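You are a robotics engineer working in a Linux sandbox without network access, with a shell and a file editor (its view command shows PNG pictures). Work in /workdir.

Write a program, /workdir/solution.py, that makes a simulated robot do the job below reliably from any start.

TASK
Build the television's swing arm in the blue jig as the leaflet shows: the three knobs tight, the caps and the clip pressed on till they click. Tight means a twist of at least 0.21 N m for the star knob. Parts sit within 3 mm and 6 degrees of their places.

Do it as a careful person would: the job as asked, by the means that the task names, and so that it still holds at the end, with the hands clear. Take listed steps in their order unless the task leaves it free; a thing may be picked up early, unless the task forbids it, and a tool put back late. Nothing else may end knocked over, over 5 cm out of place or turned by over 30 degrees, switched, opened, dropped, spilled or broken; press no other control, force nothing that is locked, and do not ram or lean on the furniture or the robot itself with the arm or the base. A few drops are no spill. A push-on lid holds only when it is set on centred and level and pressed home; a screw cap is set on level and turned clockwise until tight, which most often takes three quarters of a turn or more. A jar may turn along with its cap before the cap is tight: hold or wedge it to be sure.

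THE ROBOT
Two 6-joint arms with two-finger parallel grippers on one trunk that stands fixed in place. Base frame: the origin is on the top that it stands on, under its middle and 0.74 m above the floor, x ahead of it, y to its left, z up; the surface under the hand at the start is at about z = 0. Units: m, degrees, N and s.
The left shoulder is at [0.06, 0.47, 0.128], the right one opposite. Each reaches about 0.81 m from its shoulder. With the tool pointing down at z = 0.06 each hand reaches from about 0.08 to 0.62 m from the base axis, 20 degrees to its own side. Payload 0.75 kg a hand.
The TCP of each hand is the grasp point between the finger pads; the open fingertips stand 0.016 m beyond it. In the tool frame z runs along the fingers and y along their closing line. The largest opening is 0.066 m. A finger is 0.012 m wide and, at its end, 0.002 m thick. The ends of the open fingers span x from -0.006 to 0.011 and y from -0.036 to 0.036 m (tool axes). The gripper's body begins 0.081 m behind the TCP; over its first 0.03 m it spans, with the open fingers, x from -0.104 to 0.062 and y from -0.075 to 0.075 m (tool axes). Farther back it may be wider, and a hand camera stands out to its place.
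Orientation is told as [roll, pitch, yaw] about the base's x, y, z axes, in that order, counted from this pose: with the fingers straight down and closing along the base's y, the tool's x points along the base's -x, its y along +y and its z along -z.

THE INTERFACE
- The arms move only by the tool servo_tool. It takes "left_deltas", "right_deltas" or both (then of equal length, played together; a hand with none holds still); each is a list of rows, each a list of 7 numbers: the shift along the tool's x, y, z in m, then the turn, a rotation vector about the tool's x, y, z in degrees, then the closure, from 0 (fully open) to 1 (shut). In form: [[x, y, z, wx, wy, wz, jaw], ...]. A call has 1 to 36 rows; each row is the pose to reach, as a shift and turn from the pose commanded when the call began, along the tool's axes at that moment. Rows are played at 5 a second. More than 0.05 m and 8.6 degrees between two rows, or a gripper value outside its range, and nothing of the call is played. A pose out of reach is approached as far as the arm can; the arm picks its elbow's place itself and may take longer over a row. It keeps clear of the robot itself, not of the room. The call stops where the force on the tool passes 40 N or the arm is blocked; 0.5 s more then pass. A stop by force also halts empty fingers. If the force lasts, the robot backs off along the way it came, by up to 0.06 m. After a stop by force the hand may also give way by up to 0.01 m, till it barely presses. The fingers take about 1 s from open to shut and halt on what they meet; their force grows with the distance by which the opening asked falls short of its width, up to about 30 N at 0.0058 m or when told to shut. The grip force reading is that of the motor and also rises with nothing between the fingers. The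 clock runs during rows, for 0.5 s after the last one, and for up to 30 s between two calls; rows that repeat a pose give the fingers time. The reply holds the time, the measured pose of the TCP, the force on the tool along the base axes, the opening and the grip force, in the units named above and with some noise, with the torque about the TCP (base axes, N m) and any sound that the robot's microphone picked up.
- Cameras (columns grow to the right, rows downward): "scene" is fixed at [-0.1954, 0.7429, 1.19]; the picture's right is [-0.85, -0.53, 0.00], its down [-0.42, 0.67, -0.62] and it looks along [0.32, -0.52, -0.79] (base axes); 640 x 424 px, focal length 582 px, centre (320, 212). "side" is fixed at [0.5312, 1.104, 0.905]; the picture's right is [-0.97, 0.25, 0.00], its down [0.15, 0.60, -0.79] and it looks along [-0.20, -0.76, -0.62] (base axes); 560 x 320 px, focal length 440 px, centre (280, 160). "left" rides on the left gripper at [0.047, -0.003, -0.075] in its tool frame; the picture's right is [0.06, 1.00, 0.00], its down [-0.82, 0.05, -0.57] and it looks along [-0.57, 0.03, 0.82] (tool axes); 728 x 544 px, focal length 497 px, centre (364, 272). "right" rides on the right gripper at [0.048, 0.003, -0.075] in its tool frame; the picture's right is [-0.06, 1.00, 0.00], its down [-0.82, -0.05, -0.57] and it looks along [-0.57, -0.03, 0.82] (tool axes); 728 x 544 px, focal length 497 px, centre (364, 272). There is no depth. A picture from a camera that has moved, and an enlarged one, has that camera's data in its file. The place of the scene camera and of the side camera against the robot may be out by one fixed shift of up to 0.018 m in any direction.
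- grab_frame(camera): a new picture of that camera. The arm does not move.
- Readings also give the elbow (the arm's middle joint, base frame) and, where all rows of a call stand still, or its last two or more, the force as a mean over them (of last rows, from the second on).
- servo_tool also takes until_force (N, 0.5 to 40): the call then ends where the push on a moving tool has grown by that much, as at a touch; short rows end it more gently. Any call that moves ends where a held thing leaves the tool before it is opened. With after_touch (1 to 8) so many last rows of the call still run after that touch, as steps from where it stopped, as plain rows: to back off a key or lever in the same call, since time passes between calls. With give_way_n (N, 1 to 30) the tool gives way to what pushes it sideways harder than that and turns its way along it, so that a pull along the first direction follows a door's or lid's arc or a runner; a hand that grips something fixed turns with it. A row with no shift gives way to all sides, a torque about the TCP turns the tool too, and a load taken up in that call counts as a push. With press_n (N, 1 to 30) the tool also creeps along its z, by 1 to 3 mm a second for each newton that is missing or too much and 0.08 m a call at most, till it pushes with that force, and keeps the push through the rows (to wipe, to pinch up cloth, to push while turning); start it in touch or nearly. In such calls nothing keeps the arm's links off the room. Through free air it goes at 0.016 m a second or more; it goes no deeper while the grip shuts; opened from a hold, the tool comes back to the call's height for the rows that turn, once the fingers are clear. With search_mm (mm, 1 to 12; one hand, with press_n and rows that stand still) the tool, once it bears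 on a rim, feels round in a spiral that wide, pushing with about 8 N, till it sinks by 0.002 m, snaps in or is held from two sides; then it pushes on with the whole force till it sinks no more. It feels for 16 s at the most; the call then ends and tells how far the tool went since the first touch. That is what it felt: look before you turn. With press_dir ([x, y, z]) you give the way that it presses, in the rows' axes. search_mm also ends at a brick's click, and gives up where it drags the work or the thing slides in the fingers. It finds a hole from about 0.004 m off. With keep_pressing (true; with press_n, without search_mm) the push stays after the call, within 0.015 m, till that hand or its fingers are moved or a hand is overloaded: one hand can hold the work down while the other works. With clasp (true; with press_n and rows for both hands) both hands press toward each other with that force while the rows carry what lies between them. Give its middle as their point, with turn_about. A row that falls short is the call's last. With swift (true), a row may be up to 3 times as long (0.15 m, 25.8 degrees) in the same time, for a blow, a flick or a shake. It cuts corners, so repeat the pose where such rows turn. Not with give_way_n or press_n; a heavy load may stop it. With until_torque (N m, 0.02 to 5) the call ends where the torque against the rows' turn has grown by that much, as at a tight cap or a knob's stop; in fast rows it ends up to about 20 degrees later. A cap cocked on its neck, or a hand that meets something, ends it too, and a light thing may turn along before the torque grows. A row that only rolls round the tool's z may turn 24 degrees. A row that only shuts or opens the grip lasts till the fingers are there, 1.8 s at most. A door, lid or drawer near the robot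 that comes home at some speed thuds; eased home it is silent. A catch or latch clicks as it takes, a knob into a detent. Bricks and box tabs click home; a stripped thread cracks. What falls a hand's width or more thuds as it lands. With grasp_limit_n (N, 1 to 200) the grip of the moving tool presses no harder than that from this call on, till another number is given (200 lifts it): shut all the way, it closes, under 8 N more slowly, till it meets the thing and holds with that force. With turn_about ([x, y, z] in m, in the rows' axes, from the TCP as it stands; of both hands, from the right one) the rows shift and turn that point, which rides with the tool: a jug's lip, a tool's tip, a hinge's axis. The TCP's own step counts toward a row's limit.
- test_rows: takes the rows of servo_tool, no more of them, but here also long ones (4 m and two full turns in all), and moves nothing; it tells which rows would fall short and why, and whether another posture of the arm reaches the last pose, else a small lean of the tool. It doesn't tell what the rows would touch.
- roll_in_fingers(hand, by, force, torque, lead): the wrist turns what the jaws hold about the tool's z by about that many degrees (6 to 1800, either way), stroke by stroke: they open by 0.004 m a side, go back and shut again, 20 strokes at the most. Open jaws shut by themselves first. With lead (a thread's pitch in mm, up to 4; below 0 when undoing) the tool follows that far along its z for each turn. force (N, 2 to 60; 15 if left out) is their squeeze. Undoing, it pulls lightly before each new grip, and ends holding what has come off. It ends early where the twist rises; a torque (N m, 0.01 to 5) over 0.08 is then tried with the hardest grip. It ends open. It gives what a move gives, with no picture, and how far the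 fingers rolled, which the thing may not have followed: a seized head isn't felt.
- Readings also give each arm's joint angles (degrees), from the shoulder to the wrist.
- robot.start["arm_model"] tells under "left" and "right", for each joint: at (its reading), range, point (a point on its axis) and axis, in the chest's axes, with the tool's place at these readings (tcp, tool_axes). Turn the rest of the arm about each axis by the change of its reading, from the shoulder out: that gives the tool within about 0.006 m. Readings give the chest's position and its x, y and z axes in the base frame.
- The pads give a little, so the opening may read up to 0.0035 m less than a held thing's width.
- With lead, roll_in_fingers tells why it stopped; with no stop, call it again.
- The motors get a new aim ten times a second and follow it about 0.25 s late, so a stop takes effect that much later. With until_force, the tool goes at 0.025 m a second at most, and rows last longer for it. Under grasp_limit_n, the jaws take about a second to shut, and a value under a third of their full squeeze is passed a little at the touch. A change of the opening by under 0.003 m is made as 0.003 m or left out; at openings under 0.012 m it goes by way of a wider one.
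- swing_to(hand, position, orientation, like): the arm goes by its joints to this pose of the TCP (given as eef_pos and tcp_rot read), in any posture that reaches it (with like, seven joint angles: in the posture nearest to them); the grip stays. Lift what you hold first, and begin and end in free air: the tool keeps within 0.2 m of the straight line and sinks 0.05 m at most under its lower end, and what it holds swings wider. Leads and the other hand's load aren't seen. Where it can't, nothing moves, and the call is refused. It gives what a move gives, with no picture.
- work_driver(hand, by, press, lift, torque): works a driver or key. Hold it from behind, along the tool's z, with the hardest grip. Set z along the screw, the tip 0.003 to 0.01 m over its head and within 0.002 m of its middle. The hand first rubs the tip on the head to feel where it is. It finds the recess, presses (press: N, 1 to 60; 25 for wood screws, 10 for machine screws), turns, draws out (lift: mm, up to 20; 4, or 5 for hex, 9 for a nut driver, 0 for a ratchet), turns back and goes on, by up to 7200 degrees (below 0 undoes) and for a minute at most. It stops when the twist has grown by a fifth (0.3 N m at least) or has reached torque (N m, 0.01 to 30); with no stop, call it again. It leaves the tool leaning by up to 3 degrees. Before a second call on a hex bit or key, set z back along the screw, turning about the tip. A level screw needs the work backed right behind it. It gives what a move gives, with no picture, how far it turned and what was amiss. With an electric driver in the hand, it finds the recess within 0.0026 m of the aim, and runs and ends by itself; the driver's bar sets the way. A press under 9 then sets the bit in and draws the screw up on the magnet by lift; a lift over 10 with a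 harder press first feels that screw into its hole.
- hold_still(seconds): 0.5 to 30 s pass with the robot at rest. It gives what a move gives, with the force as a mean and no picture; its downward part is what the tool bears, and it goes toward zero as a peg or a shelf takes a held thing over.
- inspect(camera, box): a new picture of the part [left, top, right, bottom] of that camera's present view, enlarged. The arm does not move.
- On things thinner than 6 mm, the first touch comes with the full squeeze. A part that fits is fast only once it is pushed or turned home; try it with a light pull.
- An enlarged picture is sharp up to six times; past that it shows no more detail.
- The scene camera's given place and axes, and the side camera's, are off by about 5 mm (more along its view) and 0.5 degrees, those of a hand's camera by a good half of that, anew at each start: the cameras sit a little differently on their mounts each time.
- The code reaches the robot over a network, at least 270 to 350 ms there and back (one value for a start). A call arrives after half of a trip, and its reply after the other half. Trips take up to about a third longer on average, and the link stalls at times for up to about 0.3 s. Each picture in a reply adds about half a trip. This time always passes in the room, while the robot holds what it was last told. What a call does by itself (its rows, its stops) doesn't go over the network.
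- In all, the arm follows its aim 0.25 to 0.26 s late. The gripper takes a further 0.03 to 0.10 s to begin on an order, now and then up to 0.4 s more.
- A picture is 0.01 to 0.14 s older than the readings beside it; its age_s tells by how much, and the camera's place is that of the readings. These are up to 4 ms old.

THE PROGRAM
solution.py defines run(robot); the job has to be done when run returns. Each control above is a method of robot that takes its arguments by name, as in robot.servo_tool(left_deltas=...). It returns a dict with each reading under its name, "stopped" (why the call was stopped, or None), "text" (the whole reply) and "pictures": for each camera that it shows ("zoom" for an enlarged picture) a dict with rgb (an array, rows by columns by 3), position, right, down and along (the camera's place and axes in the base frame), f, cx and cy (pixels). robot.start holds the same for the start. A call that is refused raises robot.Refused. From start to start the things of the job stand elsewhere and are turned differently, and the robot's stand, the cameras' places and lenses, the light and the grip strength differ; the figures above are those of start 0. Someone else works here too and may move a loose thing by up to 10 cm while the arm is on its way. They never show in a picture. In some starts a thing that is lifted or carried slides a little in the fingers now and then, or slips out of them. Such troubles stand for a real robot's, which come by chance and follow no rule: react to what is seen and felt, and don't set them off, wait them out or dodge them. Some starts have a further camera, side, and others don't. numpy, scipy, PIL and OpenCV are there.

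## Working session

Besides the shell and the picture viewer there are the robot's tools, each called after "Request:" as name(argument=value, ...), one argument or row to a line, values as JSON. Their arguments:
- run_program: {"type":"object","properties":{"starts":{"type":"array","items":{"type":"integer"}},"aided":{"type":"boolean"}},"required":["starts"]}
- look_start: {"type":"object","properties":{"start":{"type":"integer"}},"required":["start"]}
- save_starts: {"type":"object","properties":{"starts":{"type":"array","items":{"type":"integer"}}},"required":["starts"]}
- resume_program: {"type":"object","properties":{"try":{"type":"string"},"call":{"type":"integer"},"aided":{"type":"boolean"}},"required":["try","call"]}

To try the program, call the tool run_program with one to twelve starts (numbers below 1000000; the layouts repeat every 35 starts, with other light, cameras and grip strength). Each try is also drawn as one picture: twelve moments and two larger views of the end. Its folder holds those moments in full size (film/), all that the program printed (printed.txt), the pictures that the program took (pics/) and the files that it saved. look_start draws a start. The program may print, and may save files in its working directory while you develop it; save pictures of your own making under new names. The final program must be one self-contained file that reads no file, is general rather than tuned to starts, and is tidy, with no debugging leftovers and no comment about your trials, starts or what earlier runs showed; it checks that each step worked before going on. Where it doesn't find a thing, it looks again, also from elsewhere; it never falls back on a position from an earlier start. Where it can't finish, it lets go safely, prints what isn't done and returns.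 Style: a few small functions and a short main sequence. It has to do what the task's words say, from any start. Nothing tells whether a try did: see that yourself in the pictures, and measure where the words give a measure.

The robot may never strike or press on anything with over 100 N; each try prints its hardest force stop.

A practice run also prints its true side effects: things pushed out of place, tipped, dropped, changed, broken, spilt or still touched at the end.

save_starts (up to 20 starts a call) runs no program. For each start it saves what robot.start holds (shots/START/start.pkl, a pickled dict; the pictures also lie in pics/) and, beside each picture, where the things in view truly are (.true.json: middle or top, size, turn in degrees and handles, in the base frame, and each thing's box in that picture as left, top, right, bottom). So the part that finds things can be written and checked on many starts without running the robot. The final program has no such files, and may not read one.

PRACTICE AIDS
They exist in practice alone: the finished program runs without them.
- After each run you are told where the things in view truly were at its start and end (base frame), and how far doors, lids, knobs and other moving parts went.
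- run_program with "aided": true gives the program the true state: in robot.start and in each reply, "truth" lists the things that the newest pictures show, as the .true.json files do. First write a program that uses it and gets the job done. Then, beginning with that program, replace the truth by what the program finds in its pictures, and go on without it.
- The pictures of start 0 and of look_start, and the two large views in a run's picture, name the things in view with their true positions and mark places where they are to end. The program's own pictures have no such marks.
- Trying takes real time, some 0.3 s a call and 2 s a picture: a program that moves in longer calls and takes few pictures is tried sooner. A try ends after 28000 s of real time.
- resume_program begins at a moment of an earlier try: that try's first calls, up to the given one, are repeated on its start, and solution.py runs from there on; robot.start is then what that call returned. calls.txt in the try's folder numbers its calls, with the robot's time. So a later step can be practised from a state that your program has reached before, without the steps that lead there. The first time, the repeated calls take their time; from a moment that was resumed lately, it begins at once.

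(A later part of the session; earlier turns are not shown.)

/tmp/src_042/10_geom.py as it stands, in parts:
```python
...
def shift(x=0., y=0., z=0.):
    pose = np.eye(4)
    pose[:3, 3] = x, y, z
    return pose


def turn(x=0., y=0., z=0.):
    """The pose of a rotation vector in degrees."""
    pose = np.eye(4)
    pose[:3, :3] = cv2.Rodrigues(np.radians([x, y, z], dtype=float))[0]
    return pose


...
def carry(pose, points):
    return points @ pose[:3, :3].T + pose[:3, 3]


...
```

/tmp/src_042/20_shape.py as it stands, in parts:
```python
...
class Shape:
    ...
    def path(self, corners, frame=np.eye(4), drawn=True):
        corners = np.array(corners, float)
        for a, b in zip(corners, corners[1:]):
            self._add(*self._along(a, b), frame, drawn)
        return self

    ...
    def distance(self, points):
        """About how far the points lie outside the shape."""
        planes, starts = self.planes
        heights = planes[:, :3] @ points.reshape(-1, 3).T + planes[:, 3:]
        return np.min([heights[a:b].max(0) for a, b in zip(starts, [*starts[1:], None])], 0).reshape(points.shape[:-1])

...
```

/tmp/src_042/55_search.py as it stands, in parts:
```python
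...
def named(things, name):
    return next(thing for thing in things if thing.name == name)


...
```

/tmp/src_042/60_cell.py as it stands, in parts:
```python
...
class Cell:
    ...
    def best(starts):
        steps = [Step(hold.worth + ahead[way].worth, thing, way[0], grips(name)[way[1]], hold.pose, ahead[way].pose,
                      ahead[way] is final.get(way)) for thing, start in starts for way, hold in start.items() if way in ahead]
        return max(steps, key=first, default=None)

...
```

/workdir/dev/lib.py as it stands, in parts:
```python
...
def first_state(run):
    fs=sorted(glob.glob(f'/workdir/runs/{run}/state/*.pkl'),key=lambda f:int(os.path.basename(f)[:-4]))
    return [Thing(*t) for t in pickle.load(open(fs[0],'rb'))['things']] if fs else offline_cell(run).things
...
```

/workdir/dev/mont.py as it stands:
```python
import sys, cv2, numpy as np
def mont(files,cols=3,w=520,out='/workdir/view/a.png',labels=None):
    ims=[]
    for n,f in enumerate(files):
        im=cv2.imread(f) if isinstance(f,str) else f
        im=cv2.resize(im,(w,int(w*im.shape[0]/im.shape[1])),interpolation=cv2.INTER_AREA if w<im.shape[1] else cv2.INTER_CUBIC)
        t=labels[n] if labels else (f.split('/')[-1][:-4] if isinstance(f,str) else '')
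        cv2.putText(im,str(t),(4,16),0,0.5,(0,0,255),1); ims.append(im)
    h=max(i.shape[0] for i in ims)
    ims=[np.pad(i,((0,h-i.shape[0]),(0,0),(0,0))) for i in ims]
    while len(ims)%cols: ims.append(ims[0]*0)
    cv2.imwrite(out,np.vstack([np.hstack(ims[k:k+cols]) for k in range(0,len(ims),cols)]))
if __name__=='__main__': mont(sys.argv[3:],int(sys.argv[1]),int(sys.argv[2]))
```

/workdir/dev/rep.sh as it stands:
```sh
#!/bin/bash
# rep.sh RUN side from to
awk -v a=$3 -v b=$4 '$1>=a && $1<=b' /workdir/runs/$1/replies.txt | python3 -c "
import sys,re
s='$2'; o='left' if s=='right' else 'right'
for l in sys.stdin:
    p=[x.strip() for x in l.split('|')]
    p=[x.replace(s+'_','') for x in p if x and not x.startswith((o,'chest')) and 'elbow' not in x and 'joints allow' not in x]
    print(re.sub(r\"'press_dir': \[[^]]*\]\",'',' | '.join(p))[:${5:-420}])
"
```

```bash
cd /workdir; cat src/50_calibrate.py src/55_search.py; cat dev/lib.py | head -80; ls runs | tail -30
```

```text
# ---------------------------------------------------------------- getting to know the arms

SURVEY = [(.30, 0, 0), (.30, -15, 60), (.22, -15, 120), (.32, -15, 110), (.38, -45, 60), (.46, -50, 60),
          (.38, -60, 25), (.46, -72, 0), (.46, -42, -50), (.46, -45, -120), (.22, -5, -120), (.22, -45, -60)]


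def survey(hand, aside=0):
    """Pictures of the hand's side of the bench from high up."""
    side, views = np.sign(hand.shoulder[1]), []
    for reach, bearing, twist in SURVEY:
        goal = shift(*hand.shoulder[:2], HIGH) @ turn(z=side * bearing) @ shift(reach) @ turn(z=side * twist + aside)
        hand.swing(goal @ DOWN)
        views.append(hand.look())
    return views


def find_eye(hand, views):
    """Sets the camera's place on the hand by the open fingers, which stand out in the mean of the views,
    and its colour cast by the grey bench."""
    mean = copy.copy(views[0])
    mean.rgb = np.exp(sum(np.log(view.rgb + np.float32(30)) for view in views) / len(views)) - 30
    mean.pose, mean.screens = hand.mount, []
    fingers = finger_shape(OPEN)
    starts = [hand.mount @ at(*step) @ inv(hand.mount) for step in itertools.product((-3, 3), (-3, 3), (-10, 0, 10))]
    fits = [fit([mean], fingers, start, (20, 20, 20, .3, .3, .3), 18, TIP) for start in starts]
    hand.eye = inv(max(fits, key=second)[0]) @ hand.mount
    tones = np.log(np.concatenate([view.rgb[:150:6, ::6].reshape(-1, 3) for view in views]) + 1.)
    tones = tones[(tones.min(1) > 4.3) & (tones.max(1) < 5.4)]
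    tints = tones - tones.mean(1, keepdims=True)
    hand.cast = np.exp(np.median(tints[norm(tints - np.median(tints, 0), axis=1) < .12], 0))


def guess_jig(views):
    """The two ways in which the jig may lie on the large blue patch before the robot."""
    grid = np.mgrid[100:550:6, -420:420:6, 11:12].T[0] * MM
    votes = np.zeros(grid.shape[:2])
    for view in views:
        seen = view.shows(grid)
        columns, rows = view.project(grid[seen]).astype(int).T
        votes[seen] += view.mask("blue")[rows, columns] - .5
    labels, count = ndimage.label(ndimage.binary_opening(votes > 0, iterations=3))
    if not count:
        raise Trouble("the jig is not in sight")
    patch = grid[labels == np.bincount(labels[labels > 0]).argmax()]
    middle, (length, breadth), yaw = cv2.minAreaRect(patch[:, :2].astype(np.float32) / MM)
    return [at(*middle, 0, yaw + 90 * (length < breadth) + flip) @ at(-130, 13) for flip in (0, 180)]


def sighting(view, shape, pose, doubt):
    """Where a large shape seems to be, from a camera that may be off by so many degrees; with a score."""
    yaws = np.arange(-(doubt // 2), doubt // 2 + 1) * 2.5
    start, _ = max((slide(view, shape, pose @ turn(z=yaw), .012 * doubt) for yaw in yaws), key=second)
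    return fit([view], shape, start, np.array([4, 4, 4, .8, .8, .8]) * doubt, 3 + 2.5 * doubt)


def calibrate(hands, views, jig, sightings):
    """Sets the flaws of both arms so that their sightings of the jig agree. Gives the jig's pose."""
    traces = []
    for view, (pose, score) in zip(views, sightings):
        points, tangents = view.lines(SHAPES["jig"], pose)
        if score > .45 and len(points) > 150:
            every = len(points) // 50
            traces.append((view, points[::every], *view.trace((points[::every], tangents[::every]), pose)))
    if any(sum(view.hand is hand for view, *_ in traces) < 2 for hand in hands):
        raise Trouble("the jig is not seen well")

    def errors(values):
        for hand, flaws in zip(hands, values[3:].reshape(2, -1)):
            hand.flaws = flaws
        return np.concatenate([hand.oddness() for hand in hands] + [
            np.arcsinh(((view.hand.placed(view).project(carry(jig @ at(*values[:2], 0, values[2]), points))
                         - pixels) * normals).sum(1) / 3) / 1.5 for view, points, pixels, normals in traces])

    values = least_squares(errors, np.r_[0, 0, 0, hands[0].flaws, hands[1].flaws], ftol=1e-3).x
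    errors(values)
    for view in views:
        view.hand.placed(view)
    return jig @ at(*values[:2], 0, values[2])


def find_jig(hands, views):
    ways = [(jig, [sighting(view, SHAPES["jig"], jig, 4) for view in views]) for jig in guess_jig(views)]
    jig = calibrate(hands, views, *max(ways, key=lambda way: sum(map(second, way[1]))))
    return calibrate(hands, views, jig, [sighting(view, SHAPES["jig"], jig, 1) for view in views])


# ---------------------------------------------------------------- finding the things

BENCH_GRID = np.mgrid[-680:680:6, -340:400:6, 0:1].T[0] * MM
CLEAR, DOUBTFUL = .52, .35
FLOORS = {"jig": .0113, "board": .0076, "rack": .0058}


def lying(name, tilt):
    """The pose in which the thing lies over the origin when it is tilted so."""
    points = carry(turn(*tilt), SHAPES[name].points)
    return shift(*-(points.min(0) + points.max(0))[:2] / 2, -points[:, 2].min()) @ turn(*tilt)


def spun(shape, pose, yaw):
    """The pose turned about the upright through the shape's middle."""
    middle = shift(*carry(pose, shape.middle))
    return middle @ turn(z=yaw) @ inv(middle) @ pose


def named(things, name):
    return next(thing for thing in things if thing.name == name)


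def screened(view, things):
    view.screens = view.screens[:1] + things
    return view


def likely_spots(views, colour, radius, known):
    """Where the views, taken together, show a patch of that colour and size; the clearest comes first."""
    grid = carry(named(known, "bench").pose @ at(z=4), BENCH_GRID)
    for thing in known:
        if thing.name in FLOORS:
            grid[thing.distance(grid) < 0, 2] += FLOORS[thing.name]
    votes, weights = np.zeros((2, *grid.shape[:2]))
    for view in views:
        distances = norm(grid - view.pose[:3, 3], axis=2)
        seen = (distances < .7) & (grid[..., 0] > .02)
        seen[seen] = view.shows(grid[seen])
        seen = ndimage.binary_erosion(seen, iterations=2 if colour == "edge" else 1)
        columns, rows = view.project(grid[seen]).round().astype(int).T
        votes[seen] += view.mask(colour)[rows, columns] / distances[seen] ** 4
        weights[seen] += 1 / distances[seen] ** 4
    if colour == "edge":
        votes *= np.where(grid[..., 2] > .006, .4, 1) * (ndimage.morphological_gradient(grid[..., 2], 3) < MM)
    size = min(radius, .075) / .006
    share = np.subtract(*(ndimage.gaussian_filter(votes / (weights + 1), size * k) for k in (.58, 1.7)))
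    peaks = (share == ndimage.maximum_filter(share, int(size) * 2 + 1)) & (share > .01)
    return grid[peaks][np.argsort(-share[peaks])] - .004 * UP


def colour_match(view, name, pose):
    """How well the thing's outline at this pose agrees with the patch of its colour, from 0 to 1."""
    shape, eye = SHAPES[name], view.pose[:3, 3]
    middle = carry(pose, shape.middle)
    spots = middle + np.mgrid[-1:1:30j, -1:1:30j].reshape(2, -1).T * 1.2 * shape.radius @ view.pose[:3, :2].T
    inside = shape.hides(carry(inv(pose), eye), carry(inv(pose), 2 * spots - eye)).reshape(30, 30)
    seen = view.shows(view.ground(view.project(spots), middle[2])) & ndimage.binary_dilation(inside, iterations=4).ravel()
    columns, rows = view.project(spots[seen]).round().astype(int).T
    coloured, inside = view.mask(KINDS[name].colour)[rows, columns], inside.ravel()[seen]
    whole = .85 * inside.sum() if KINDS[name].colour == "grey" else .6 * (coloured | inside).sum()
    return min(1., (coloured & inside).sum() / (1 + whole))


def in_sight(view, name, pose):
    """One if most of the thing is in sight, and less as more of it is screened. The plate may cover its rack."""
    return min(1., view.shows(carry(pose, SHAPES[name].samples)).mean() / (.35 if name == "rack" else .7))


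def plausible(name, pose, floor, known):
    """One if the thing rests on the floor, and less as it hovers, reaches into something or has its colour from wood."""
    thing = Thing(name, pose)
    points, lowest = carry(pose, thing.shape.edges[:, :3]), carry(pose, thing.shape.points)[:, 2].min()
    depths = [-other.distance(points).min() for other in known if other.name in ("jig", *KINDS)]
    on_wood = any(other.distance(thing.middle * (1, 1, 0)) < .005 for other in known if other.name in ("board", "rack"))
    return np.clip(2 - max(-lowest, lowest - floor, *depths) / .008, 0, .7 if on_wood and KINDS[name].colour == "brown" else 1)


def best_views(views, spot, radius):
    """The views that show most of the ground about the spot, and from nearest."""
    ring = spot + np.r_[circle(8), circle(4) / 2] * radius + UP * .025
    worths = np.array([view.shows(ring).mean() ** 2 / norm(spot - view.pose[:3, 3]) for view in views])
    return [views[k] for k in np.argsort(-worths)[:3] if worths[k] >= .5 * worths.max()]


def credit(views, name, pose, floor):
    """How well the views bear out the thing at this pose, each of them being a little off in its own way."""
    shape = SHAPES[name]
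    fits = [(view, fit([view], shape, slide(view, shape, pose, .007)[0], (2, 2, 1, .5, .5, 1), 2)[0]) for view in views]
    sights = np.array([in_sight(view, name, pose) for view in views])
    colours = [colour_match(view, name, seen) for view, seen in fits]
    lines = np.average([met_all_round(view, shape, seen) for view, seen in fits], weights=sights + 1e-6)
    return lines * max(sights * colours) * plausible(name, pose, floor, views[0].screens)


def recognise(views, name, spot, reach, tilts):
    """The pose near the spot at which the views show the thing best, with a score. The plate may be propped up."""
    shape, kind = SHAPES[name], KINDS[name]
    views = best_views(views, spot, shape.radius * .7)
    step = 5 if shape.radius > .06 else 10 if shape.radius > .03 else 15
    tries = [slide(views[0], shape, shift(*spot) @ turn(z=yaw) @ lying(name, tilt), reach) for tilt in tilts
             for yaw in range(0, 360 if sum(tilt) % 180 else kind.period or 1, step)]
    tries = [slide(views[0], shape, spun(shape, pose, yaw), reach / 2) for pose in leading(tries, 12)
             for yaw in (-step / 2, 0, step / 2)]
    slack = (8, 8, 6, 10, 10, 6) if name == "plate" else (5, 5, 1, .5, .5, 6)
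    fits = [fit(views[:1], shape, pose, slack, 3) for pose in leading(tries, 12)]
    if name == "plate":
        views = best_views(views, carry(leading(fits, 1)[0], shape.middle), shape.radius)
        fits = [best_fit(views[:1], shape, pose, slack) for pose in leading(fits, 12)[::4]]
    alike = [view for view in views if view.hand is views[0].hand]
    poses = [fit(alike, shape, pose, slack, 3)[0] for pose in leading(fits, 4)]
    return max(((pose, credit(views, name, pose, spot[2])) for pose in poses), key=second)


def find_all(views, name, known, count, least):
    """Up to so many things of this name that the views show beside the known ones, with at least that score."""
    views, kind, finds = [screened(view, known) for view in views], KINDS[name], []
    cues = ["edge"] if kind.colour == "grey" else [kind.colour] + ["edge"] * (least < CLEAR)
    spots = [spot for cue in cues for spot in likely_spots(views, cue, SHAPES[name].radius, known)[:count + 3]]
    for tilts, spot in itertools.product((kind.tilts[:1], kind.tilts[1:]), spots):
        if tilts and sum(score > .7 for _, score in finds) < count:
            pose, score = recognise(views, name, spot, .01 + SHAPES[name].radius * .7, tilts)
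            finds = sorted(finds + [(Thing(name, pose), score)], key=second, reverse=True)
            finds = [(thing, score) for k, (thing, score) in enumerate(finds) if score > least
                     and all(norm(other.middle - thing.middle) > thing.shape.radius for other, _ in finds[:k])]
    LOG(name,[(t.middle.round(3).tolist(),round(float(s),2)) for t,s in finds])  #D
    return [thing for thing, _ in finds[:count]]


def robot_parts(hands):
    return [Thing("pole", np.eye(4))] + [Thing("arm's foot", shift(*hand.shoulder[:2])) for hand in hands]


def find_furniture(hands, views, jig):
    """The jig, the robot's feet, the bench and the leaflet that stands behind the jig."""
    things = [Thing("jig", jig), *robot_parts(hands)]
    views = [screened(view, things) for view in views]
    leaflet, behind = SHAPES["leaflet"], jig @ at(130, 215, 0, 90)
    tries = [slide(view, leaflet, behind @ at(0, y, 0, yaw), .06) for view in best_views(views, behind[:3, 3], .15)
             for y in (-100, 0, 100) for yaw in range(-30, 31, 3)]
    guesses = leading(tries, 24)
    for _ in range(3):  # Its printed columns look like its ends.
        pose, score = max((fit(views, leaflet, guess, (20, 20, 2, .5, 1, 3), 8) for guess in guesses), key=second)
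        guesses = [pose @ at(0, y) for y in range(-100, 101, 20)]
    LOG('leaflet', score, g6(np.eye(4), inv(jig) @ pose))  #D
    return things + [Thing("bench", jig @ at(145, 28)), Thing("leaflet", pose)]


def find_washers(views, board):
    """The washers on the board's pegs: a row of white nylon ones and a row of steel ones."""
    ways = []
    for yaw in (0, 180):
        places = [(name, carry(board.pose @ turn(z=yaw), np.array([x, y, 18]) * MM)) for x in (-64, 0, 64)
                  for name, y in (("nylon washer", 32), ("steel washer", -32))]
        finds = [(name, *recognise(views, name, spot, .006, [(0, 0)])) for name, spot in places]
        ways.append(([Thing(name, pose) for name, pose, score in finds if score > .5], sum(score for *_, score in finds)))
        LOG('washers', np.round([f[2] for f in finds], 2))  #D
    return max(ways, key=second)[0]


def find_things(views, known):
    """The known things and all the loose ones that the views show: first the clear ones, then the doubtful."""
    things = list(known)
    for least, (name, kind) in itertools.product((CLEAR, DOUBTFUL), KINDS.items()):
        missing = kind.count - sum(thing.name == name for thing in things)
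        found = find_all(views, name, things, missing, least) if missing > 0 and (least == CLEAR or "washer" not in name) else []
        things += found + (find_washers(views, *found) if found and name == "board" else [])
    return things


import glob, pickle, json, sys, os, time
sys.path.insert(0,'/workdir/dev')
for f in sorted(glob.glob('/workdir/src/*.py')): exec(compile(open(f).read(),f,'exec'))
from mont import mont
LOG=SHOW=TRUE=lambda *a,**k:None
np.set_printoptions(suppress=True,linewidth=200,precision=4)
def load(run):
    start,L=pickle.load(open(f'/workdir/runs/{run}/log.pkl','rb')); V={}
    for l in L:
        if l[0] in('snap','zoom'):
            r=l[4] if l[0]=='snap' else l[3]; p=dict(list(r['pictures'].values())[0]); p['rgb']=cv2.imread(f'/workdir/runs/{run}/{l[2]}.png')[...,::-1].copy()
            v=View(p); v.cam=l[1]; v.name=l[2]; v.read=l[3]; v.truth=r.get('truth'); V[l[2]]=v
    return start,V
def draw(view,items,crop=True,size=None,pad=15):
    pts=[view.trace(view.lines(s,T),T)[0] for s,T in items]; allp=np.concatenate(pts); H,W=view.rgb.shape[:2]
    x0,y0,w,h=0,0,W,H
    if crop and len(allp):
        c=(allp.min(0)+allp.max(0))/2; e=(allp.max(0)-allp.min(0))+2*pad; w=max(e[0],e[1]*4/3); h=w*3/4; x0,y0=c[0]-w/2,c[1]-h/2
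    k=(size or 728)/w
    im=cv2.warpAffine(np.ascontiguousarray(view.rgb[...,::-1]),np.array([[k,0,-x0*k],[0,k,-y0*k]]),(int(w*k+.5),int(h*k+.5)),flags=cv2.INTER_CUBIC)
    im=(255*(im/255.)**.7).astype(np.uint8)
    for p,col in zip(pts,[(0,255,0),(255,0,255),(255,255,0),(0,255,255)]*9):
        for u,v in p: cv2.circle(im,(int((u-x0)*k*16),int((v-y0)*k*16)),10,col,-1,cv2.LINE_AA,4)
    return im
def refine(make,par,free,obs,rounds=(3,2,1.5,1,1)):
    """obs: list of [view,pose,slack]; joint fit of shape parameters and per-view poses"""
    from scipy.spatial import cKDTree
    par=dict(par); p0=dict(par); prior=[o[1].copy() for o in obs]; n=len(free)
    for sp in rounds:
        cache={}
        N=n+6*len(obs); A=np.eye(N); b=np.zeros(N); A[:n,:n]/=4; b[:n]=-np.array([par[k]-p0[k] for k in free])/4; sc=[]
        for i,(v,T,sl) in enumerate(obs):
            kw=getattr(v,'kw',{})
            if str(kw) not in cache: cache[str(kw)]=make(**{**par,**kw}),[make(**{**par,**kw,k:par[k]+.05}) for k in free]
            S,Sd=cache[str(kw)]; ln=v.lines(S,T)
            if len(ln[0])<8: sc.append(0); continue
            J,off,w=edge_terms(v,ln,T,sp); scale=np.array(sl)*([MM]*3+[np.pi/180]*3); Jp=np.zeros((len(off),n)); sc.append(w.mean())
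            for j,D in enumerate(Sd):
                P,t=D.outline(carry(inv(T),v.pose[:3,3])); _,idx=cKDTree(np.c_[P,t*.01]).query(np.c_[ln[0],ln[1]*.01])
                d=P[idx]-ln[0]; tm=unit(t[idx]+ln[1]); d-=tm*(d*tm).sum(1,keepdims=True); d[norm(d,axis=1)>.4*MM]=0
                Jp[:,j]=(J[:,:3]*d).sum(1)/.05
            Jf=np.c_[Jp,J*scale]; ix=np.r_[:n,n+6*i:n+6*i+6]
            A[np.ix_(ix,ix)]+=Jf.T*w@Jf; b[ix]+=Jf.T*w@off
            b[ix[n:]]-=gap(np.eye(4),inv(prior[i])@T)/MM**np.array([1,1,1,0,0,0])/sl
        x=np.linalg.solve(A,b)
        for j,k in enumerate(free): par[k]+=x[j]
        for i,o in enumerate(obs):
            s=x[n+6*i:n+6*i+6]*o[2]; o[1]=o[1]@shift(*s[:3]*MM)@turn(*s[3:])
    print({k:round(float(par[k]),2) for k in free},np.round(sc[:12],2))
    return par

import inspect
def defaults(f): return {k:p.default for k,p in inspect.signature(f).parameters.items()}
DOWN_=turn(y=180)
def tool_of(r,side):
    T=shift(*r[side+'_eef_pos']); T[:3,:3]=Rotation.from_euler('xyz',r[side+'_tcp_rot'],degrees=True).as_matrix(); return T@DOWN_
def g6(a,b): return gap(a,b)*[1e3,1e3,1e3,1,1,1]
def load_survey(run):
    out,truth=pickle.load(open(f'/workdir/runs/{run}/survey.pkl','rb')); hands=[]; views={}
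    for side,o in out.items():
        h=Hand.__new__(Hand); h.side=side; h.shoulder=o.get('shoulder',np.array([.06,.47 if side=='left' else -.47,.128])); h.flaws=np.zeros(12); h.drift=np.eye(4); h.eye=h.mount=o['mount']; h.part=None; h.width=OPEN
        vs=[]
        for png,j in o['views']:
            v=View(dict(rgb=cv2.imdecode(png,1),f=o.get('f',497),cx=364,cy=272,position=(0,0,0),right=(1,0,0),down=(0,1,0),along=(0,0,1)))
            v.joints=j; v.fingers=finger_shape(OPEN,.8); v.hand=h; vs.append(h.placed(v))
        h.joints=j; hands.append(h); views[h]=vs
    return hands,views,truth
def calibrated(run):
    hands,V,truth=load_survey(run); views=sum(V.values(),[])
    for h in hands: find_eye(h,V[h]); [h.placed(v) for v in V[h]]
    return hands,views,find_jig(hands,views),truth
def mosaic(views,frame=np.eye(4),xr=(-.15,.85),yr=(-1,1),res=.003):
    G=np.mgrid[xr[1]:xr[0]:-res,yr[1]:yr[0]:-res,0:1].transpose(1,2,3,0)[:,:,0]; G=carry(frame,G); im=np.zeros(G.shape,np.uint8); best=np.full(G.shape[:2],9.)
    for v in views:
        d=norm(G-v.pose[:3,3],axis=2); ok=d<best; ok[ok]=v.shows(G[ok]); c,r=v.project(G[ok]).round().astype(int).T; im[ok]=v.rgb[r,c,::-1]; best[ok]=d[ok]
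    return im
RUNS=['011_start%d'%k for k in(0,3,5,8,11,12,21,22)]+['010_start16','010_start26']
def offline_cell(run):
    f=f'/tmp/cell_{run}.pkl'
    if not os.path.exists(f):
035_start61
036_start61
037_start61
038_start61
039_start61
040_start61
041_start71
041_start75
041_start78
041_start79
041_start83
041_start88
041_start89
041_start90
041_start92
041_start93
041_start97
041_start99
042_start105
042_start107
042_start111
042_start112
042_start116
042_start119
042_start120
042_start121
042_start125
042_start129
042_start133
042_start137
```

```bash
cd /workdir; sed -n 80,140p dev/lib.py; cat dev/debug.py; cat dev/ed.py; cat dev/r.sh dev/lg.sh; nproc
```

```text
    if not os.path.exists(f):
        views,furn,truth=surveyed(run); hands=[views[0].hand,views[-1].hand]; x=([h.__dict__ for h in hands],[(t.name,t.pose) for t in find_things(views,furn)]); pickle.dump(x,open(f,'wb'))
    hs,ts=pickle.load(open(f,'rb')); c=Cell.__new__(Cell); c.hands=[Hand.__new__(Hand) for _ in hs]
    for h,d in zip(c.hands,hs): h.__dict__=d; h.home=shift(.3, h.shoulder[1] * .95, HIGH) @ DOWN
    c.things=[Thing(*t) for t in ts]; c.built=c.things[:1]; c.mishaps=[]; return c
def surveyed(run):
    """calibrated views (cached), furniture, truth"""
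    f=f'/tmp/cal_{run}.pkl'; hands,V,truth=load_survey(run); views=sum(V.values(),[])
    if not os.path.exists(f):
        for h in hands: find_eye(h,V[h]); [h.placed(v) for v in V[h]]
        furn=find_furniture(hands,views,find_jig(hands,views)); pickle.dump(([(h.flaws,h.eye,h.cast) for h in hands],[(t.name,t.pose) for t in furn]),open(f,'wb'))
    hs,ts=pickle.load(open(f,'rb'))
    for h,d in zip(hands,hs): h.flaws,h.eye,h.cast=d; [h.placed(v) for v in V[h]]
    return views,[Thing(*t) for t in ts],truth
def kept(f):
    d=pickle.load(open(f,'rb')); vs=[]
    for e in d['views']:
        v=View(dict(rgb=cv2.imdecode(e['png'],1),f=e['f'],cx=0,cy=0,position=(0,0,0),right=(1,0,0),down=(0,1,0),along=(0,0,1))); v.centre=e['centre']; v.pose=e['pose']
        v.screens=[Thing(n,p,finger_shape(e['width'],.8)) for n,p in e['screens']]; v.hand=next((u.hand for u in vs if (u.hand.cast==e['cast']).all()),Hand.__new__(Hand)); v.hand.cast=e['cast']; vs.append(v)
    return vs,[Thing(*t) for t in d['things']],d['truth']
def first_state(run):
    fs=sorted(glob.glob(f'/workdir/runs/{run}/state/*.pkl'),key=lambda f:int(os.path.basename(f)[:-4]))
    return [Thing(*t) for t in pickle.load(open(fs[0],'rb'))['things']] if fs else offline_cell(run).things
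def state(run,call):
    d=pickle.load(open(f'/workdir/runs/{run}/state/{call}.pkl','rb'))
    c=Cell.__new__(Cell); c.things=[Thing(*t) for t in d['things']]; c.built=[c.things[i] for i in d['built']]; c.hands=[]; c.furniture=[t for t in c.things if t.name not in KINDS and t.name!='jig']
    for h in d['hands']: c.hands.append(Hand.__new__(Hand)); c.hands[-1].__dict__={**h,'part':None}
    c.mishaps=[]
    return c
def shown(f):
    e=pickle.load(open(f,'rb'))
    v=View(dict(rgb=cv2.imdecode(e['png'],1),f=e['f'],cx=0,cy=0,position=(0,0,0),right=(1,0,0),down=(0,1,0),along=(0,0,1))); v.centre=e['centre']; v.pose=e['pose']
    v.screens=[Thing(n,p,finger_shape(e['width'],.8) if n=='fingers' else None) for n,p in e['screens']]; v.hand=Hand.__new__(Hand); v.hand.cast=e['cast']
    return v,e
import os, pickle, time, traceback
cv2.setNumThreads(1)
np.set_printoptions(suppress=True,linewidth=250,precision=3)
ST=dict(calls=0,clock=0,last=None,n=0)
def g6(a,b): return (gap(a,b)*[1e3,1e3,1e3,1,1,1]).round(1)
def LOG(*a):
    with open('log.txt','a') as f: print(f"[{ST['calls']} {ST['clock']:.0f}s]",*[round(float(x),4) if isinstance(x,(float,np.floating)) else x for x in a],file=f)
def draw(view,items,crop=True,size=None,pad=15):
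    pts=[view.trace(view.lines(s,T),T)[0] for s,T in items]; allp=np.concatenate(pts+[np.zeros((0,2))]); H,W=view.rgb.shape[:2]
    x0,y0,w,h=0,0,W,H
    if crop and len(allp):
        c=(allp.min(0)+allp.max(0))/2; e=(allp.max(0)-allp.min(0))+2*pad; w=max(e[0],e[1]*4/3); h=w*3/4; x0,y0=c[0]-w/2,c[1]-h/2
    k=(size or 728)/w
    im=cv2.warpAffine(np.ascontiguousarray(view.rgb[...,::-1]),np.array([[k,0,-x0*k],[0,k,-y0*k]]),(int(w*k+.5),int(h*k+.5)),flags=cv2.INTER_CUBIC)
    im=(255*(im/255.)**.8).astype(np.uint8)
    for p,col in zip(pts,[(0,255,0),(255,0,255),(255,255,0),(0,255,255)]*9):
        for u,v in p: cv2.circle(im,(int((u-x0)*k*16),int((v-y0)*k*16)),10,col,-1,cv2.LINE_AA,4)
    return im
def SHOW(tag,view,items,*a):
    os.makedirs('dbg',exist_ok=True); ST['n']+=1; name=f"{ST['calls']:03d}{'abcdefghij'[ST['n']%10]}_{tag}"
    cv2.imwrite(f"dbg/{name}.jpg",draw(view,items,True,600,30),[1,92]); LOG(name[3:],*a)
    pickle.dump(dict(png=cv2.imencode('.png',view.rgb)[1],pose=view.pose,f=view.f,centre=view.centre,cast=view.hand.cast,width=view.hand.width,tool=view.hand.pose,
        screens=[(t.name,t.pose) for t in view.screens],items=[(next((k for k,v in SHAPES.items() if v is s),None),T) for s,T in items],built=[(t.name,t.pose) for t in ST['cell'].built] if 'cell' in ST else []),open(f"dbg/{name}.pkl",'wb'))
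class Spy:
    def __init__(s,r): s.r=r; s.start=r.start; s.Refused=r.Refused
    def __getattr__(s,name):
        def call(**k):
            if os.path.exists('/workdir/dev/ABORT'): raise SystemError('aborted')
            ST['calls']+=1; ST['n']=-1; r=getattr(s.r,name)(**k); ST['clock']=r.get('clock',ST['clock']); ST['last']=r
            if r.get('truth'): ST['truth']=r['truth']
            with open('replies.txt','a') as f: print(ST['calls'],name,{a:(len(b) if 'deltas' in a else b) for a,b in k.items()},r['text'].replace('\n',' | '),file=f)
            if r.get('stopped') and 'changed by as much' not in r['stopped']: LOG('STOPPED',r['stopped'].replace('; the commanded pose is now the measured one',''))
            for l in r['text'].split('\n'):
                if any(w in l for w in('sound','click','thud','crack','heard')): LOG('SOUND',l)
            return r
        return call
def SURVEYED(cell,views):
    out={h.side:dict(mount=h.mount,views=[(cv2.imencode('.png',v.rgb)[1],v.joints) for v in views if v.hand is h]) for h in cell.hands}
    pickle.dump((out,cell.hands[0].robot.start.get('truth')),open('survey.pkl','wb')); LOG([h.flaws.round(1) for h in cell.hands],g6(np.eye(4),cell.built[0].pose)); SAVE(cell)
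def SAVE(cell):
    ST['cell']=cell; os.makedirs('state',exist_ok=True); ix=lambda t:cell.things.index(t) if t else None
    pickle.dump(dict(hands=[{**h.__dict__,'robot':None,'first_view':dict(h.first_view.__dict__,rgb=None),'part':ix(h.part)} for h in cell.hands],things=[(t.name,t.pose) for t in cell.things],built=[ix(t) for t in cell.built]),open(f"state/{ST['calls']}.pkl",'wb')); LOG('SAVED',len(cell.built)-1,'built')
def RESTORE(robot):
    robot=Spy(robot)
    if robot.start.get('clock',1)==0: c=ST['cell']=Cell(robot); c.get_bearings(); return c
    run,call=open('/workdir/dev/resume.txt').read().split(); d=pickle.load(open(f'/workdir/runs/{run}/state/{call}.pkl','rb')); ST['calls']=int(call)
    c=Cell.__new__(Cell); c.things=[Thing(*t) for t in d['things']]; c.built=[c.things[i] for i in d['built']]; c.hands=[]; c.mishaps=[]; c.surveys=1; c.furniture=[t for t in c.things if t.name not in KINDS and t.name!='jig']
    for h in d['hands']:
        c.hands.append(Hand.__new__(Hand)); c.hands[-1].__dict__={'sounds':'',**h,'robot':robot,'part':None if h['part'] is None else c.things[h['part']]}; v=c.hands[-1].first_view=View.__new__(View); v.__dict__=dict(h.get('first_view',dict(f=497,centre=np.array([363.5,271.5]))),rgb=np.zeros((544,728,3),np.uint8))
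    ST['cell']=c; return c
def TRUE(name,near,want=None):
    ts=[t for t in ST.get('truth',[]) if name in t['name']]
    if ts: t=min(ts,key=lambda t:norm(t['centre']-near)); LOG('  TRUE',t['name'],t['centre'],t['yaw'],'tilt',t['tilt'],t['foot_top_z'],'' if want is None else f"ERR {((t['centre']-want)*1e3).round(1)}")
def KEEP(cell,views):
    os.makedirs('views',exist_ok=True)
    pickle.dump(dict(views=[dict(png=cv2.imencode('.png',v.rgb)[1],pose=v.pose,f=v.f,centre=v.centre,cast=v.hand.cast,width=v.hand.width,screens=[('fingers',v.screens[0].pose)]) for v in views],
        things=[(t.name,t.pose) for t in cell.things],built=[cell.things.index(t) for t in cell.built],truth=ST.get('truth')),open(f"views/{ST['calls']}.pkl",'wb'))
def sub(f,a,b,c=1):
    f=path(f); s=open(f).read(); assert a in s,(f,a); open(f,'w').write(s.replace(a,b,c))
def path(f):
    import glob
    return glob.glob(f'/workdir/src/{f}_*.py')[0] if isinstance(f,int) else '/workdir/'+f
def between(f,a,b,new):
    f=path(f); s=open(f).read(); i=s.index(a); j=s.index(b,i+1) if b else len(s); open(f,'w').write(s[:i]+new+s[j:])
#!/bin/bash
/workdir/dev/rep.sh $1 $2 $3 $4 420 | sed -E 's/servo_tool //; s/clock[^|]*\|//; s/mean force[^|]*\|//; s/\| stops so far[^|]*//; s/moment[^|]*\|//; s/grasp_force[^|]*\|//; s/tcp_rot[^|]*\|//; s/eef_pos: |ft_force: |joint angles: |width: |.deltas.: //g; s/, / /g' | cut -c1-170
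#!/bin/bash
# lg.sh RUN from to [grep -v pattern]
awk -v a=${2:-0} -v b=${3:-99999} '/^\[[0-9]+ /{n=substr($1,2)+0} n>=a && n<=b' /workdir/runs/$1/log.txt | grep -vE "changed by as much|^ +[~^]+$|^  File|^    |${4:-zzzz}" | sed -E 's/ +/ /g; s/\[ /[/g; s/^\[([0-9]+) [0-9]+s\]/\1/; s/stopped in row [0-9]+ \([a-z]+ hand\)://' | cut -c1-190
2
```

```bash
cd /workdir; grep -l -i "leant\|leaned" runs/*/replies.txt runs/*/printed.txt 2>/dev/null | head -30; grep -h -i -m3 "leant\|leaned" runs/042_start119/replies.txt | cut -c1-300; ls runs/042_start119 | head -20
```

```text
runs/042_start119/replies.txt
534 servo_tool {'right_deltas': 21} clock: 1258.4 | left_eef_pos: [0.2977, 0.4477, 0.2654] | left_tcp_rot: [-0.9, -1.1, 2.3] | left_ft_force: [1.9, -1.2, 0.7] | left_moment: [0.09, 0.0, 0.01] | left_width: 0.0407 | left_grasp_force: 0.0 | left_joint angles: [4.7, -23.1, 0.0, 105.9, 0.8, 96.1, 7.1] |
535 servo_tool {'right_deltas': 14} clock: 1262.1 | left_eef_pos: [0.2977, 0.4476, 0.2654] | left_tcp_rot: [-0.9, -1.1, 2.3] | left_ft_force: [0.8, -1.0, 1.0] | left_moment: [0.05, 0.02, 0.01] | left_width: 0.0407 | left_grasp_force: 0.1 | left_joint angles: [4.7, -23.1, 0.0, 105.9, 0.8, 96.1, 7.1] 
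537 servo_tool {'right_deltas': 21} clock: 1265.8 | left_eef_pos: [0.2977, 0.4476, 0.2654] | left_tcp_rot: [-0.9, -1.1, 2.3] | left_ft_force: [0.6, -1.3, 1.6] | left_moment: [0.12, 0.02, 0.03] | left_width: 0.0407 | left_grasp_force: 0.0 | left_joint angles: [4.7, -23.1, 0.0, 105.9, 0.8, 96.1, 7.1] 
calls.txt
dbg
film.png
log.txt
printed.txt
replies.txt
solution.py
state
survey.pkl
views
```

```bash
cd /workdir; grep -i "leant\|leaned" runs/042_start119/replies.txt | head -3 | sed -E 's/.*right_eef_pos/right_eef_pos/' | cut -c1-900; echo; dev/lg.sh 042_start119 225 250; echo; dev/lg.sh 042_start119 515 545; tail -5 runs/042_start119/printed.txt
```

```text
right_eef_pos: [0.1631, -0.2811, 0.2065] | right_tcp_rot: [1.6, 0.9, 111.4] | right_ft_force: [4.1, 1.4, 1.6] | right_moment: [-0.03, -0.02, -0.02] | right_width: 0.0656 | right_grasp_force: 0.1 | right_joint angles: [61.1, -25.9, 0.0, 119.3, 0.3, 88.5, -50.3] | right_elbow: [0.023, -0.5381, 0.4241] | right joints allow a turn about the tool's z of: [220.0, -120.0] | the right upper arm leant on something, up to 44 N | chest position: [-0.0001, -0.0001, 0.1281] | chest axes: [[1.0, 0.0001, 0.0], [-0.0001, 1.0, -0.0002], [0.0, 0.0002, 1.0]] | hardest press of base, trunk or arm so far: 43 N | stops so far: 3, the hardest at 48 N | stopped in row 15 (right hand): the arm was blocked (upper arm on something outside); the commanded pose is now the measured one
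right_eef_pos: [0.2281, -0.3252, 0.2097] | right_tcp_rot: [1.2, -1.4, 165.6] | right_ft_force: [-6.5, -4.1, -5.5] | right_moment: [-0.13, -0.02, -0.04] | right_width: 0.0656 | right_grasp_force: 0.0 | right_joint angles: [40.4, -24.8, 0.0, 117.8, 0.4, 88.7, -125.3] | right_elbow: [0.005, -0.5159, 0.425] | right joints allow a turn about the tool's z of: [300.0, -50.0] | the right upper arm leant on something, up to 14 N | chest position: [-0.0001, -0.0001, 0.1281] | chest axes: [[1.0, 0.0, 0.0], [0.0, 1.0, 0.0], [0.0, 0.0, 1.0]] | hardest press of base, trunk or arm so far: 43 N | stops so far: 3, the hardest at 48 N
right_eef_pos: [0.1795, -0.2906, 0.206] | right_tcp_rot: [1.2, -0.1, 122.6] | right_ft_force: [13.8, -1.0, 5.0] | right_moment: [-0.22, 0.29, 0.0] | right_width: 0.0656 | right_grasp_force: 0.0 | right_joint angles: [55.8, -26.5, 0.0, 119.7, 0.5, 87.8, -66.8] | right_elbow: [0.0149, -0.5359, 0.4231] | right joints allow a turn about the tool's z of: [240.0, -100.0] | the right upper arm leant on something, up to 47 N | chest position: [-0.0001, -0.0001, 0.1281] | chest axes: [[1.0, 0.0, 0.0003], [0.0, 1.0, -0.0003], [-0.0003, 0.0003, 1.0]] | hardest press of base, trunk or arm so far: 47 N | stops so far: 4, the hardest at 48 N | stopped in row 12 (right hand): the arm was blocked (upper arm on something outside); the commanded pose is now the measured one

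225 a_stack 0.4826 [-0.6 0. -0.1 -0.3 -0. 0.7]
225 b_sits 0.8114 [-0.3 -0. -0.1 -0.3 1.4 5.7] [0.81, 0.81, 0.38]
225 TRUE star knob [0.338, 0.305, 0.075] -77.0 tilt 0 [0.067, 0.084] ERR [0. -1.1 0.5]
225 SAVED 5 built
225 step nylon washer right -1.25 [0.172 -0.172 0.017] 0.5448 [0.17 0. 0. ] 0.0 [76.02 33.891 82.151 0.453 65.901 -3.978]
228 a_take 0.9241 0.924 [-0.5 -0.6 0.7 -0. 0. 3. ]
230 stage [0.6 0.1 5.9 -0.1 -0.1 0.2]
232 width 0.0308 [0.3 -0.4 -1.3 -0.2 -0.1 0. ]
235 a_held 0.6696 [1.5 0. -3.8 0.1 1. -0. ]
235 TRUE nylon washer [0.169, -0.001, 0.042] 79.0 tilt 1 [0.039, 0.044] 
237 stage [-0.9 0.4 10.2 0.3 -0. 0.2]
240 laid [-0.5 1.9 9.2 1.2 -0.2 0.2]
241 STOPPED  the force on the tool passed its limit at 48 N (the readings are from after the stop)
242 step nylon washer left -0.23 final [0.17 0. 0. ] 0.0 [0.304 0.17 0.062] 0.0 [-51.445 11.699 104.355 0.124 63.317 30.59 ]
246 a_take 0.834 0.8338 [0. 3.3 0.3 -0.3 -0.1 3. ]
248 stage [0.2 0.1 3.6 0.3 -0. 0.2]
250 width 0.0287 [-0.5 -0.9 0.6 -0.3 0.1 -0. ]

515 pressed [352.84 68.758 108.213] [0.4 -4.2 9.7] [1.29, -3.23, 7.02]
516 eased [352.639 68.957 108.317] [-4.2 5.5 -1.4]
516 down [0.5 0.1 0.7 1.1 0.3 -0.1]
517 a_held 0.5709 [0.3 -0. -0.7 1. -1.7 0. ]
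517 TRUE nylon washer [0.354, 0.07, 0.095] 61.0 tilt 0 [0.093, 0.097] 
517 DOWN nylon washer [0.7 0.5 1.3 0.2 2.1 -0.1]
519 vantage [(0, 0, 1.97)]
521 a_stack 0.6091 [1.4 -0.1 0.2 -0.2 0. -0.2]
521 b_sits 0.7246 [0.5 0.7 2.6 -2.6 1.7 -0.2] [0.72, 0.71, 0.37]
521 TRUE nylon washer [0.354, 0.07, 0.095] 61.0 tilt 0 [0.093, 0.097] ERR [1.7 -1.4 1. ]
521 SAVED 11 built
521 step bush right -0.96 final [0.104 -0.285 -0.002] 24.951 [0.352 0.071 0.096] 25.0 [58.026 39.78 54.471 10.66 64.67 -24.774]
526 a_take 0.8799 0.8718 [-1.7 -1.4 1.5 0.1 -0.2 3. ]
528 stage [-0.6 -0.1 5.4 0.2 0. 0.1]
530 width 0.0246 [-2. -0.6 -0.8 0.2 -0.1 0.6]
531 TROUBLE the bush has got lost
534 STOPPED  the arm was blocked (upper arm on something outside)
534 TROUBLE the right arm is held up
537 STOPPED  the arm was blocked (upper arm on something outside)
537 TROUBLE the right arm is held up
540 STOPPED  the arm was blocked (upper arm on something outside)
540 TROUBLE the right arm is held up
543 STOPPED  the arm was blocked (upper arm on something outside)
543 TROUBLE the right arm is held up
```

View /workdir/runs/042_start119/film.png

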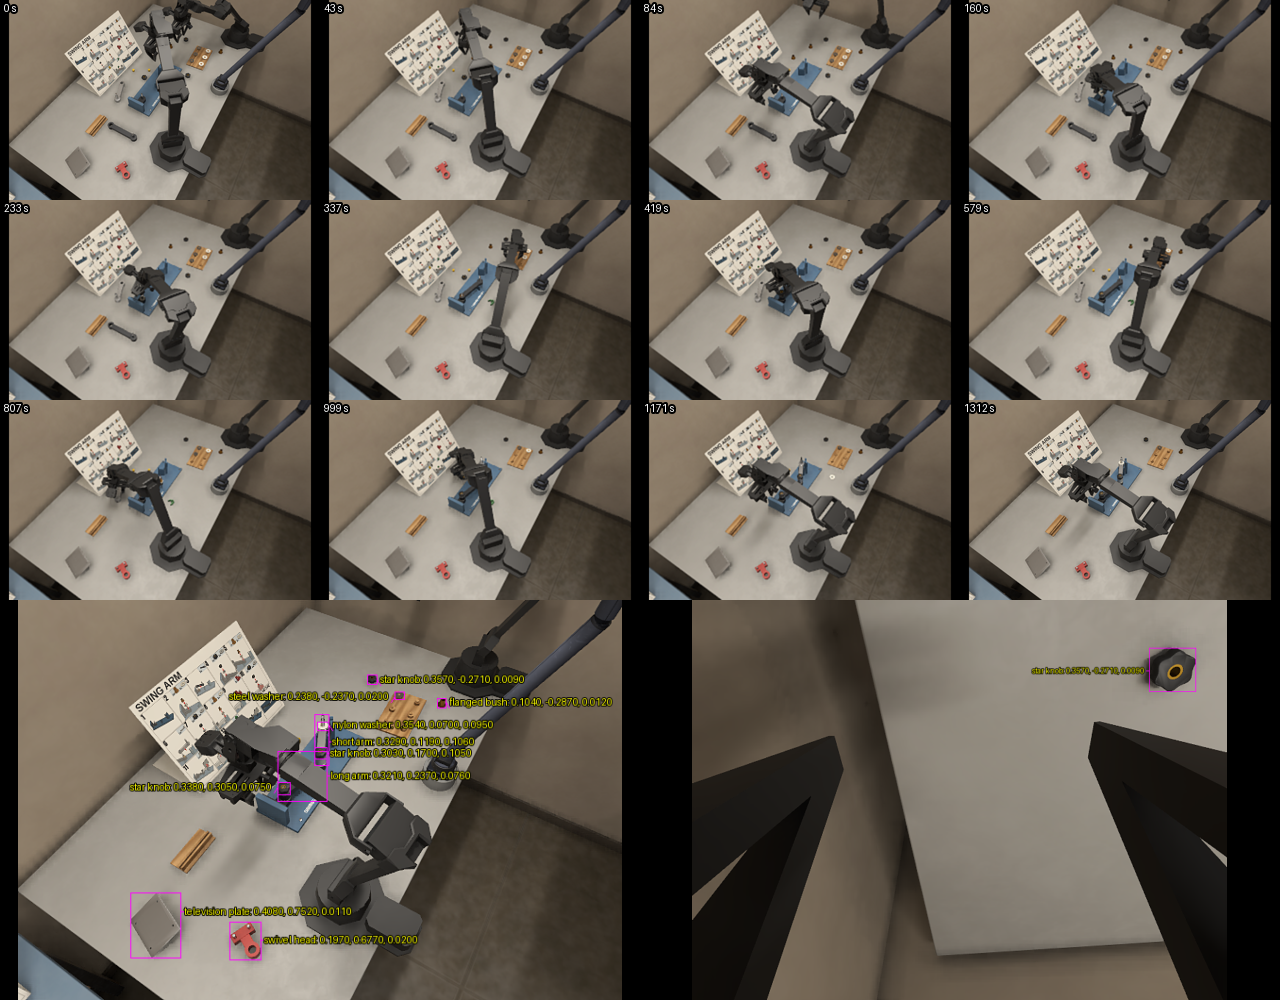

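```bash
cd /workdir; dev/r.sh 042_start119 right 233 243; echo; dev/lg.sh 042_start133 318 412 'stage|vantage|TRUE' | head -70
```

```text
233 {6}  [0.1743 -0.1762 0.0677] |  [1.1 -0.4 -9.3] |  0.0308 |  [68.4 1.8 0.0 120.1 0.7 60.4 -27.2]
234 {15}  [0.1736 -0.0044 0.051] |  [0.4 1.3 5.2] |  0.0308 |  [76.3 30.9 0.0 79.5 0.0 71.8 -4.2]
235 grab_frame {'camera': 'right'} taken
236 {6}  [0.1736 -0.0015 0.0274] |  [0.1 3.3 6.0] |  0.0308 |  [76.3 32.4 0.0 81.7 0.2 66.8 -4.1]
237 {4}  [0.174 -0.0018 0.0166] |  [-0.6 1.9 12.3] |  0.0308 |  [76.1 32.8 0.0 83.2 0.5 64.1 -4.2]
238 {4}  [0.174 -0.0018 0.0165] |  [-0.6 1.5 22.8] |  0.0308 |  [76.1 32.7 0.0 83.4 0.6 63.9 -4.2]
239 {4}  [0.174 -0.0018 0.0165] |  [-4.1 -15.3 28.7] |  0.0308 |  [76.1 32.7 0.0 83.4 0.6 63.8 -4.2]
240 {4}  [0.174 -0.0019 0.0166] |  [-1.9 -4.7 39.8] |  0.0308 |  [76.1 32.7 0.0 83.4 0.6 63.8 -4.2]
241 {1}  [0.1762 -0.0024 0.0167] |  [-1.5 -1.9 0.4] |   0.0358 |  [75.8 32.7 0.0 83.4 0.6 63.8 -4.5] | stopped in row 1 (right hand): the force on the tool passed its lim
242 {5}  [0.1767 -0.0015 0.0563] |  [0.4 -0.2 -7.8] |  0.0396 |  [75.8 29.6 0.0 80.5 0.4 69.6 -4.2] 
243 {21}  [0.2988 -0.446 0.2579] |  [10.8 1.2 3.8] |  0.0396 |  [4.2 -21.3 0.0 105.9 1.8 96.8 4.1] 

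318 a_stack 0.6593 [-0.9 0.5 -0.1 0.1 0.3 -0.8]
318 b_sits 0.8173 [0.2 -0. -0.4 -0.1 -0.2 0.1] [0.82, 0.71, 0.39]
318 SAVED 7 built
318 step short arm left -0.23 final [0.263 0.435 -0.001] 9.9638 [0.305 0.02 0.07 ] 10.0 [-61.495 42.596 52.317 1.441 77.634 2.627]
322 a_take 0.6929 0.6964 [-1.8 6. -6.7 1.2 -0.5 -0.2]
326 STOPPED  the force on the tool passed its limit at 41 N (the readings are from after the stop)
326 missed [1.9 0.4 4.6 -0. -1.4 -0.4]
326 TROUBLE the left hand does not get at the short arm
326 step short arm left -0.88 final [0.261 0.441 -0.008] 11.1447 [0.305 0.02 0.07 ] 10.0 [-61.495 42.596 52.317 1.441 77.634 2.627]
328 a_take 0.6609 0.66 [0.6 0.3 -0.9 0.5 -0. 0. ]
332 STOPPED  the force on the tool passed its limit at 45 N (the readings are from after the stop)
332 missed [2.9 -0.3 5.2 -0.2 -1.2 -0.3]
332 TROUBLE the left hand does not get at the short arm
332 step short arm left -1.13 [0.262 0.441 -0.009] 3.3893 [0.21 0.025 0. ] 5.0 [-73.923 47.5 56.337 3.419 83.493 15.718]
334 a_take 0.6783 0.6782 [0.1 -2. -2. 0.9 -0. 0. ]
338 STOPPED  the force on the tool passed its limit at 40 N (the readings are from after the stop)
338 missed [3.1 0.3 5.2 0.8 -1.3 0.1]
338 TROUBLE the left hand does not get at the short arm
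338 TROUBLE no hand can bring the short arm to its place
389 board [([0.363, -0.286, 0.01], 0.81)]
389 washers [0. 0.76 0.88 0. 0. 0.76]
389 washers [0.4 0. 0. 0.53 0.49 0. ]
389 rack [([0.537, 0.381, 0.012], 0.72)]
389 swivel head [([0.349, 0.531, 0.018], 0.76)]
389 clip [([0.393, 0.285, 0.008], 0.69)]
389 cap [([0.142, -0.044, 0.006], 0.91), ([0.476, 0.117, 0.006], 0.88)]
389 bush [([0.464, -0.189, 0.011], 0.74)]
389 knob [([0.451, -0.051, 0.007], 0.87), ([0.261, -0.219, 0.009], 0.84)]
389 short arm [([0.262, 0.49, 0.034], 0.65)]
389 plate [([0.568, 0.296, 0.017], 0.63)]
389 TROUBLE no short arm is in sight
389 step short arm left -0.97 final [0.264 0.435 -0.001] 24.9452 [0.305 0.02 0.07 ] 25.0 [-61.171 31.098 75.688 0.098 50.799 3.79 ]
392 a_take 0.6313 0.6322 [-1.9 8. -5.8 1. 0.3 -0.1]
396 STOPPED  the force on the tool passed its limit at 42 N (the readings are from after the stop)
396 missed [2. -2. 4.8 0.3 -0.9 -1.5]
396 TROUBLE the left hand does not get at the short arm
396 step short arm left -1.23 [0.262 0.443 -0.007] 0.963 [0.225 -0. 0. ] 0.0 [-76.855 33.768 81.406 1.986 67.358 -76.944]
400 a_take 0.5276 0.5277 [0.5 -12.3 2.4 -0.8 -0.3 0.1]
406 STOPPED  the force on the tool passed its limit at 40 N (the readings are from after the stop)
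406 width 0.0262 [-0.6 -1.2 1. -0.1 -0.3 0.1]
410 a_held 0.7137 [5.2 0.3 -5.1 -0.3 -1.3 -0.5]
```

```bash
cd /workdir; cat > /tmp/w1.py <<'E'
from lib import *
import re
for run in sorted(glob.glob('/workdir/runs/0[34][0-9]_start*')):
    if not os.path.exists(run+'/replies.txt') or not glob.glob(run+'/state/*.pkl'): continue
    r=os.path.basename(run)
    if r[:3] not in('031','033','041','042'): continue
    th=first_state(r); b=named(th,'bench'); best=(0,None)
    for l in open(run+'/replies.txt'):
        m=re.search(r'right_joint angles: \[([^\]]*)\]',l)
        if m:
            q=np.array(eval(m.group(1))); p=carry(shift(.06,-.47,.128)@turn(z=q[0])@turn(y=q[1]),np.array([0,0,.3]))
            if -p[1]-.47>best[0]: best=(-p[1]-.47,l.split()[0],q[:2],float(b.distance(p[None])[0]))
    if best[3]<.09: print(r,int(r.split('t')[-1])%35,round(best[0],3),best[1],best[2],round(best[3],3))
E
cd dev; PYTHONPATH=. python3 /tmp/w1.py
```

```text
Traceback (most recent call last):
  File "/tmp/w1.py", line 1, in <module>
    from lib import *
  File "/workdir/dev/lib.py", line 3, in <module>
    for f in sorted(glob.glob('/workdir/src/*.py')): exec(compile(open(f).read(),f,'exec'))
                                                     ~~~~^^^^^^^^^^^^^^^^^^^^^^^^^^^^^^^^^^
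  File "/workdir/src/10_geom.py", line 8, in <module>
    import cv2
ModuleNotFoundError: No module named 'cv2'
```

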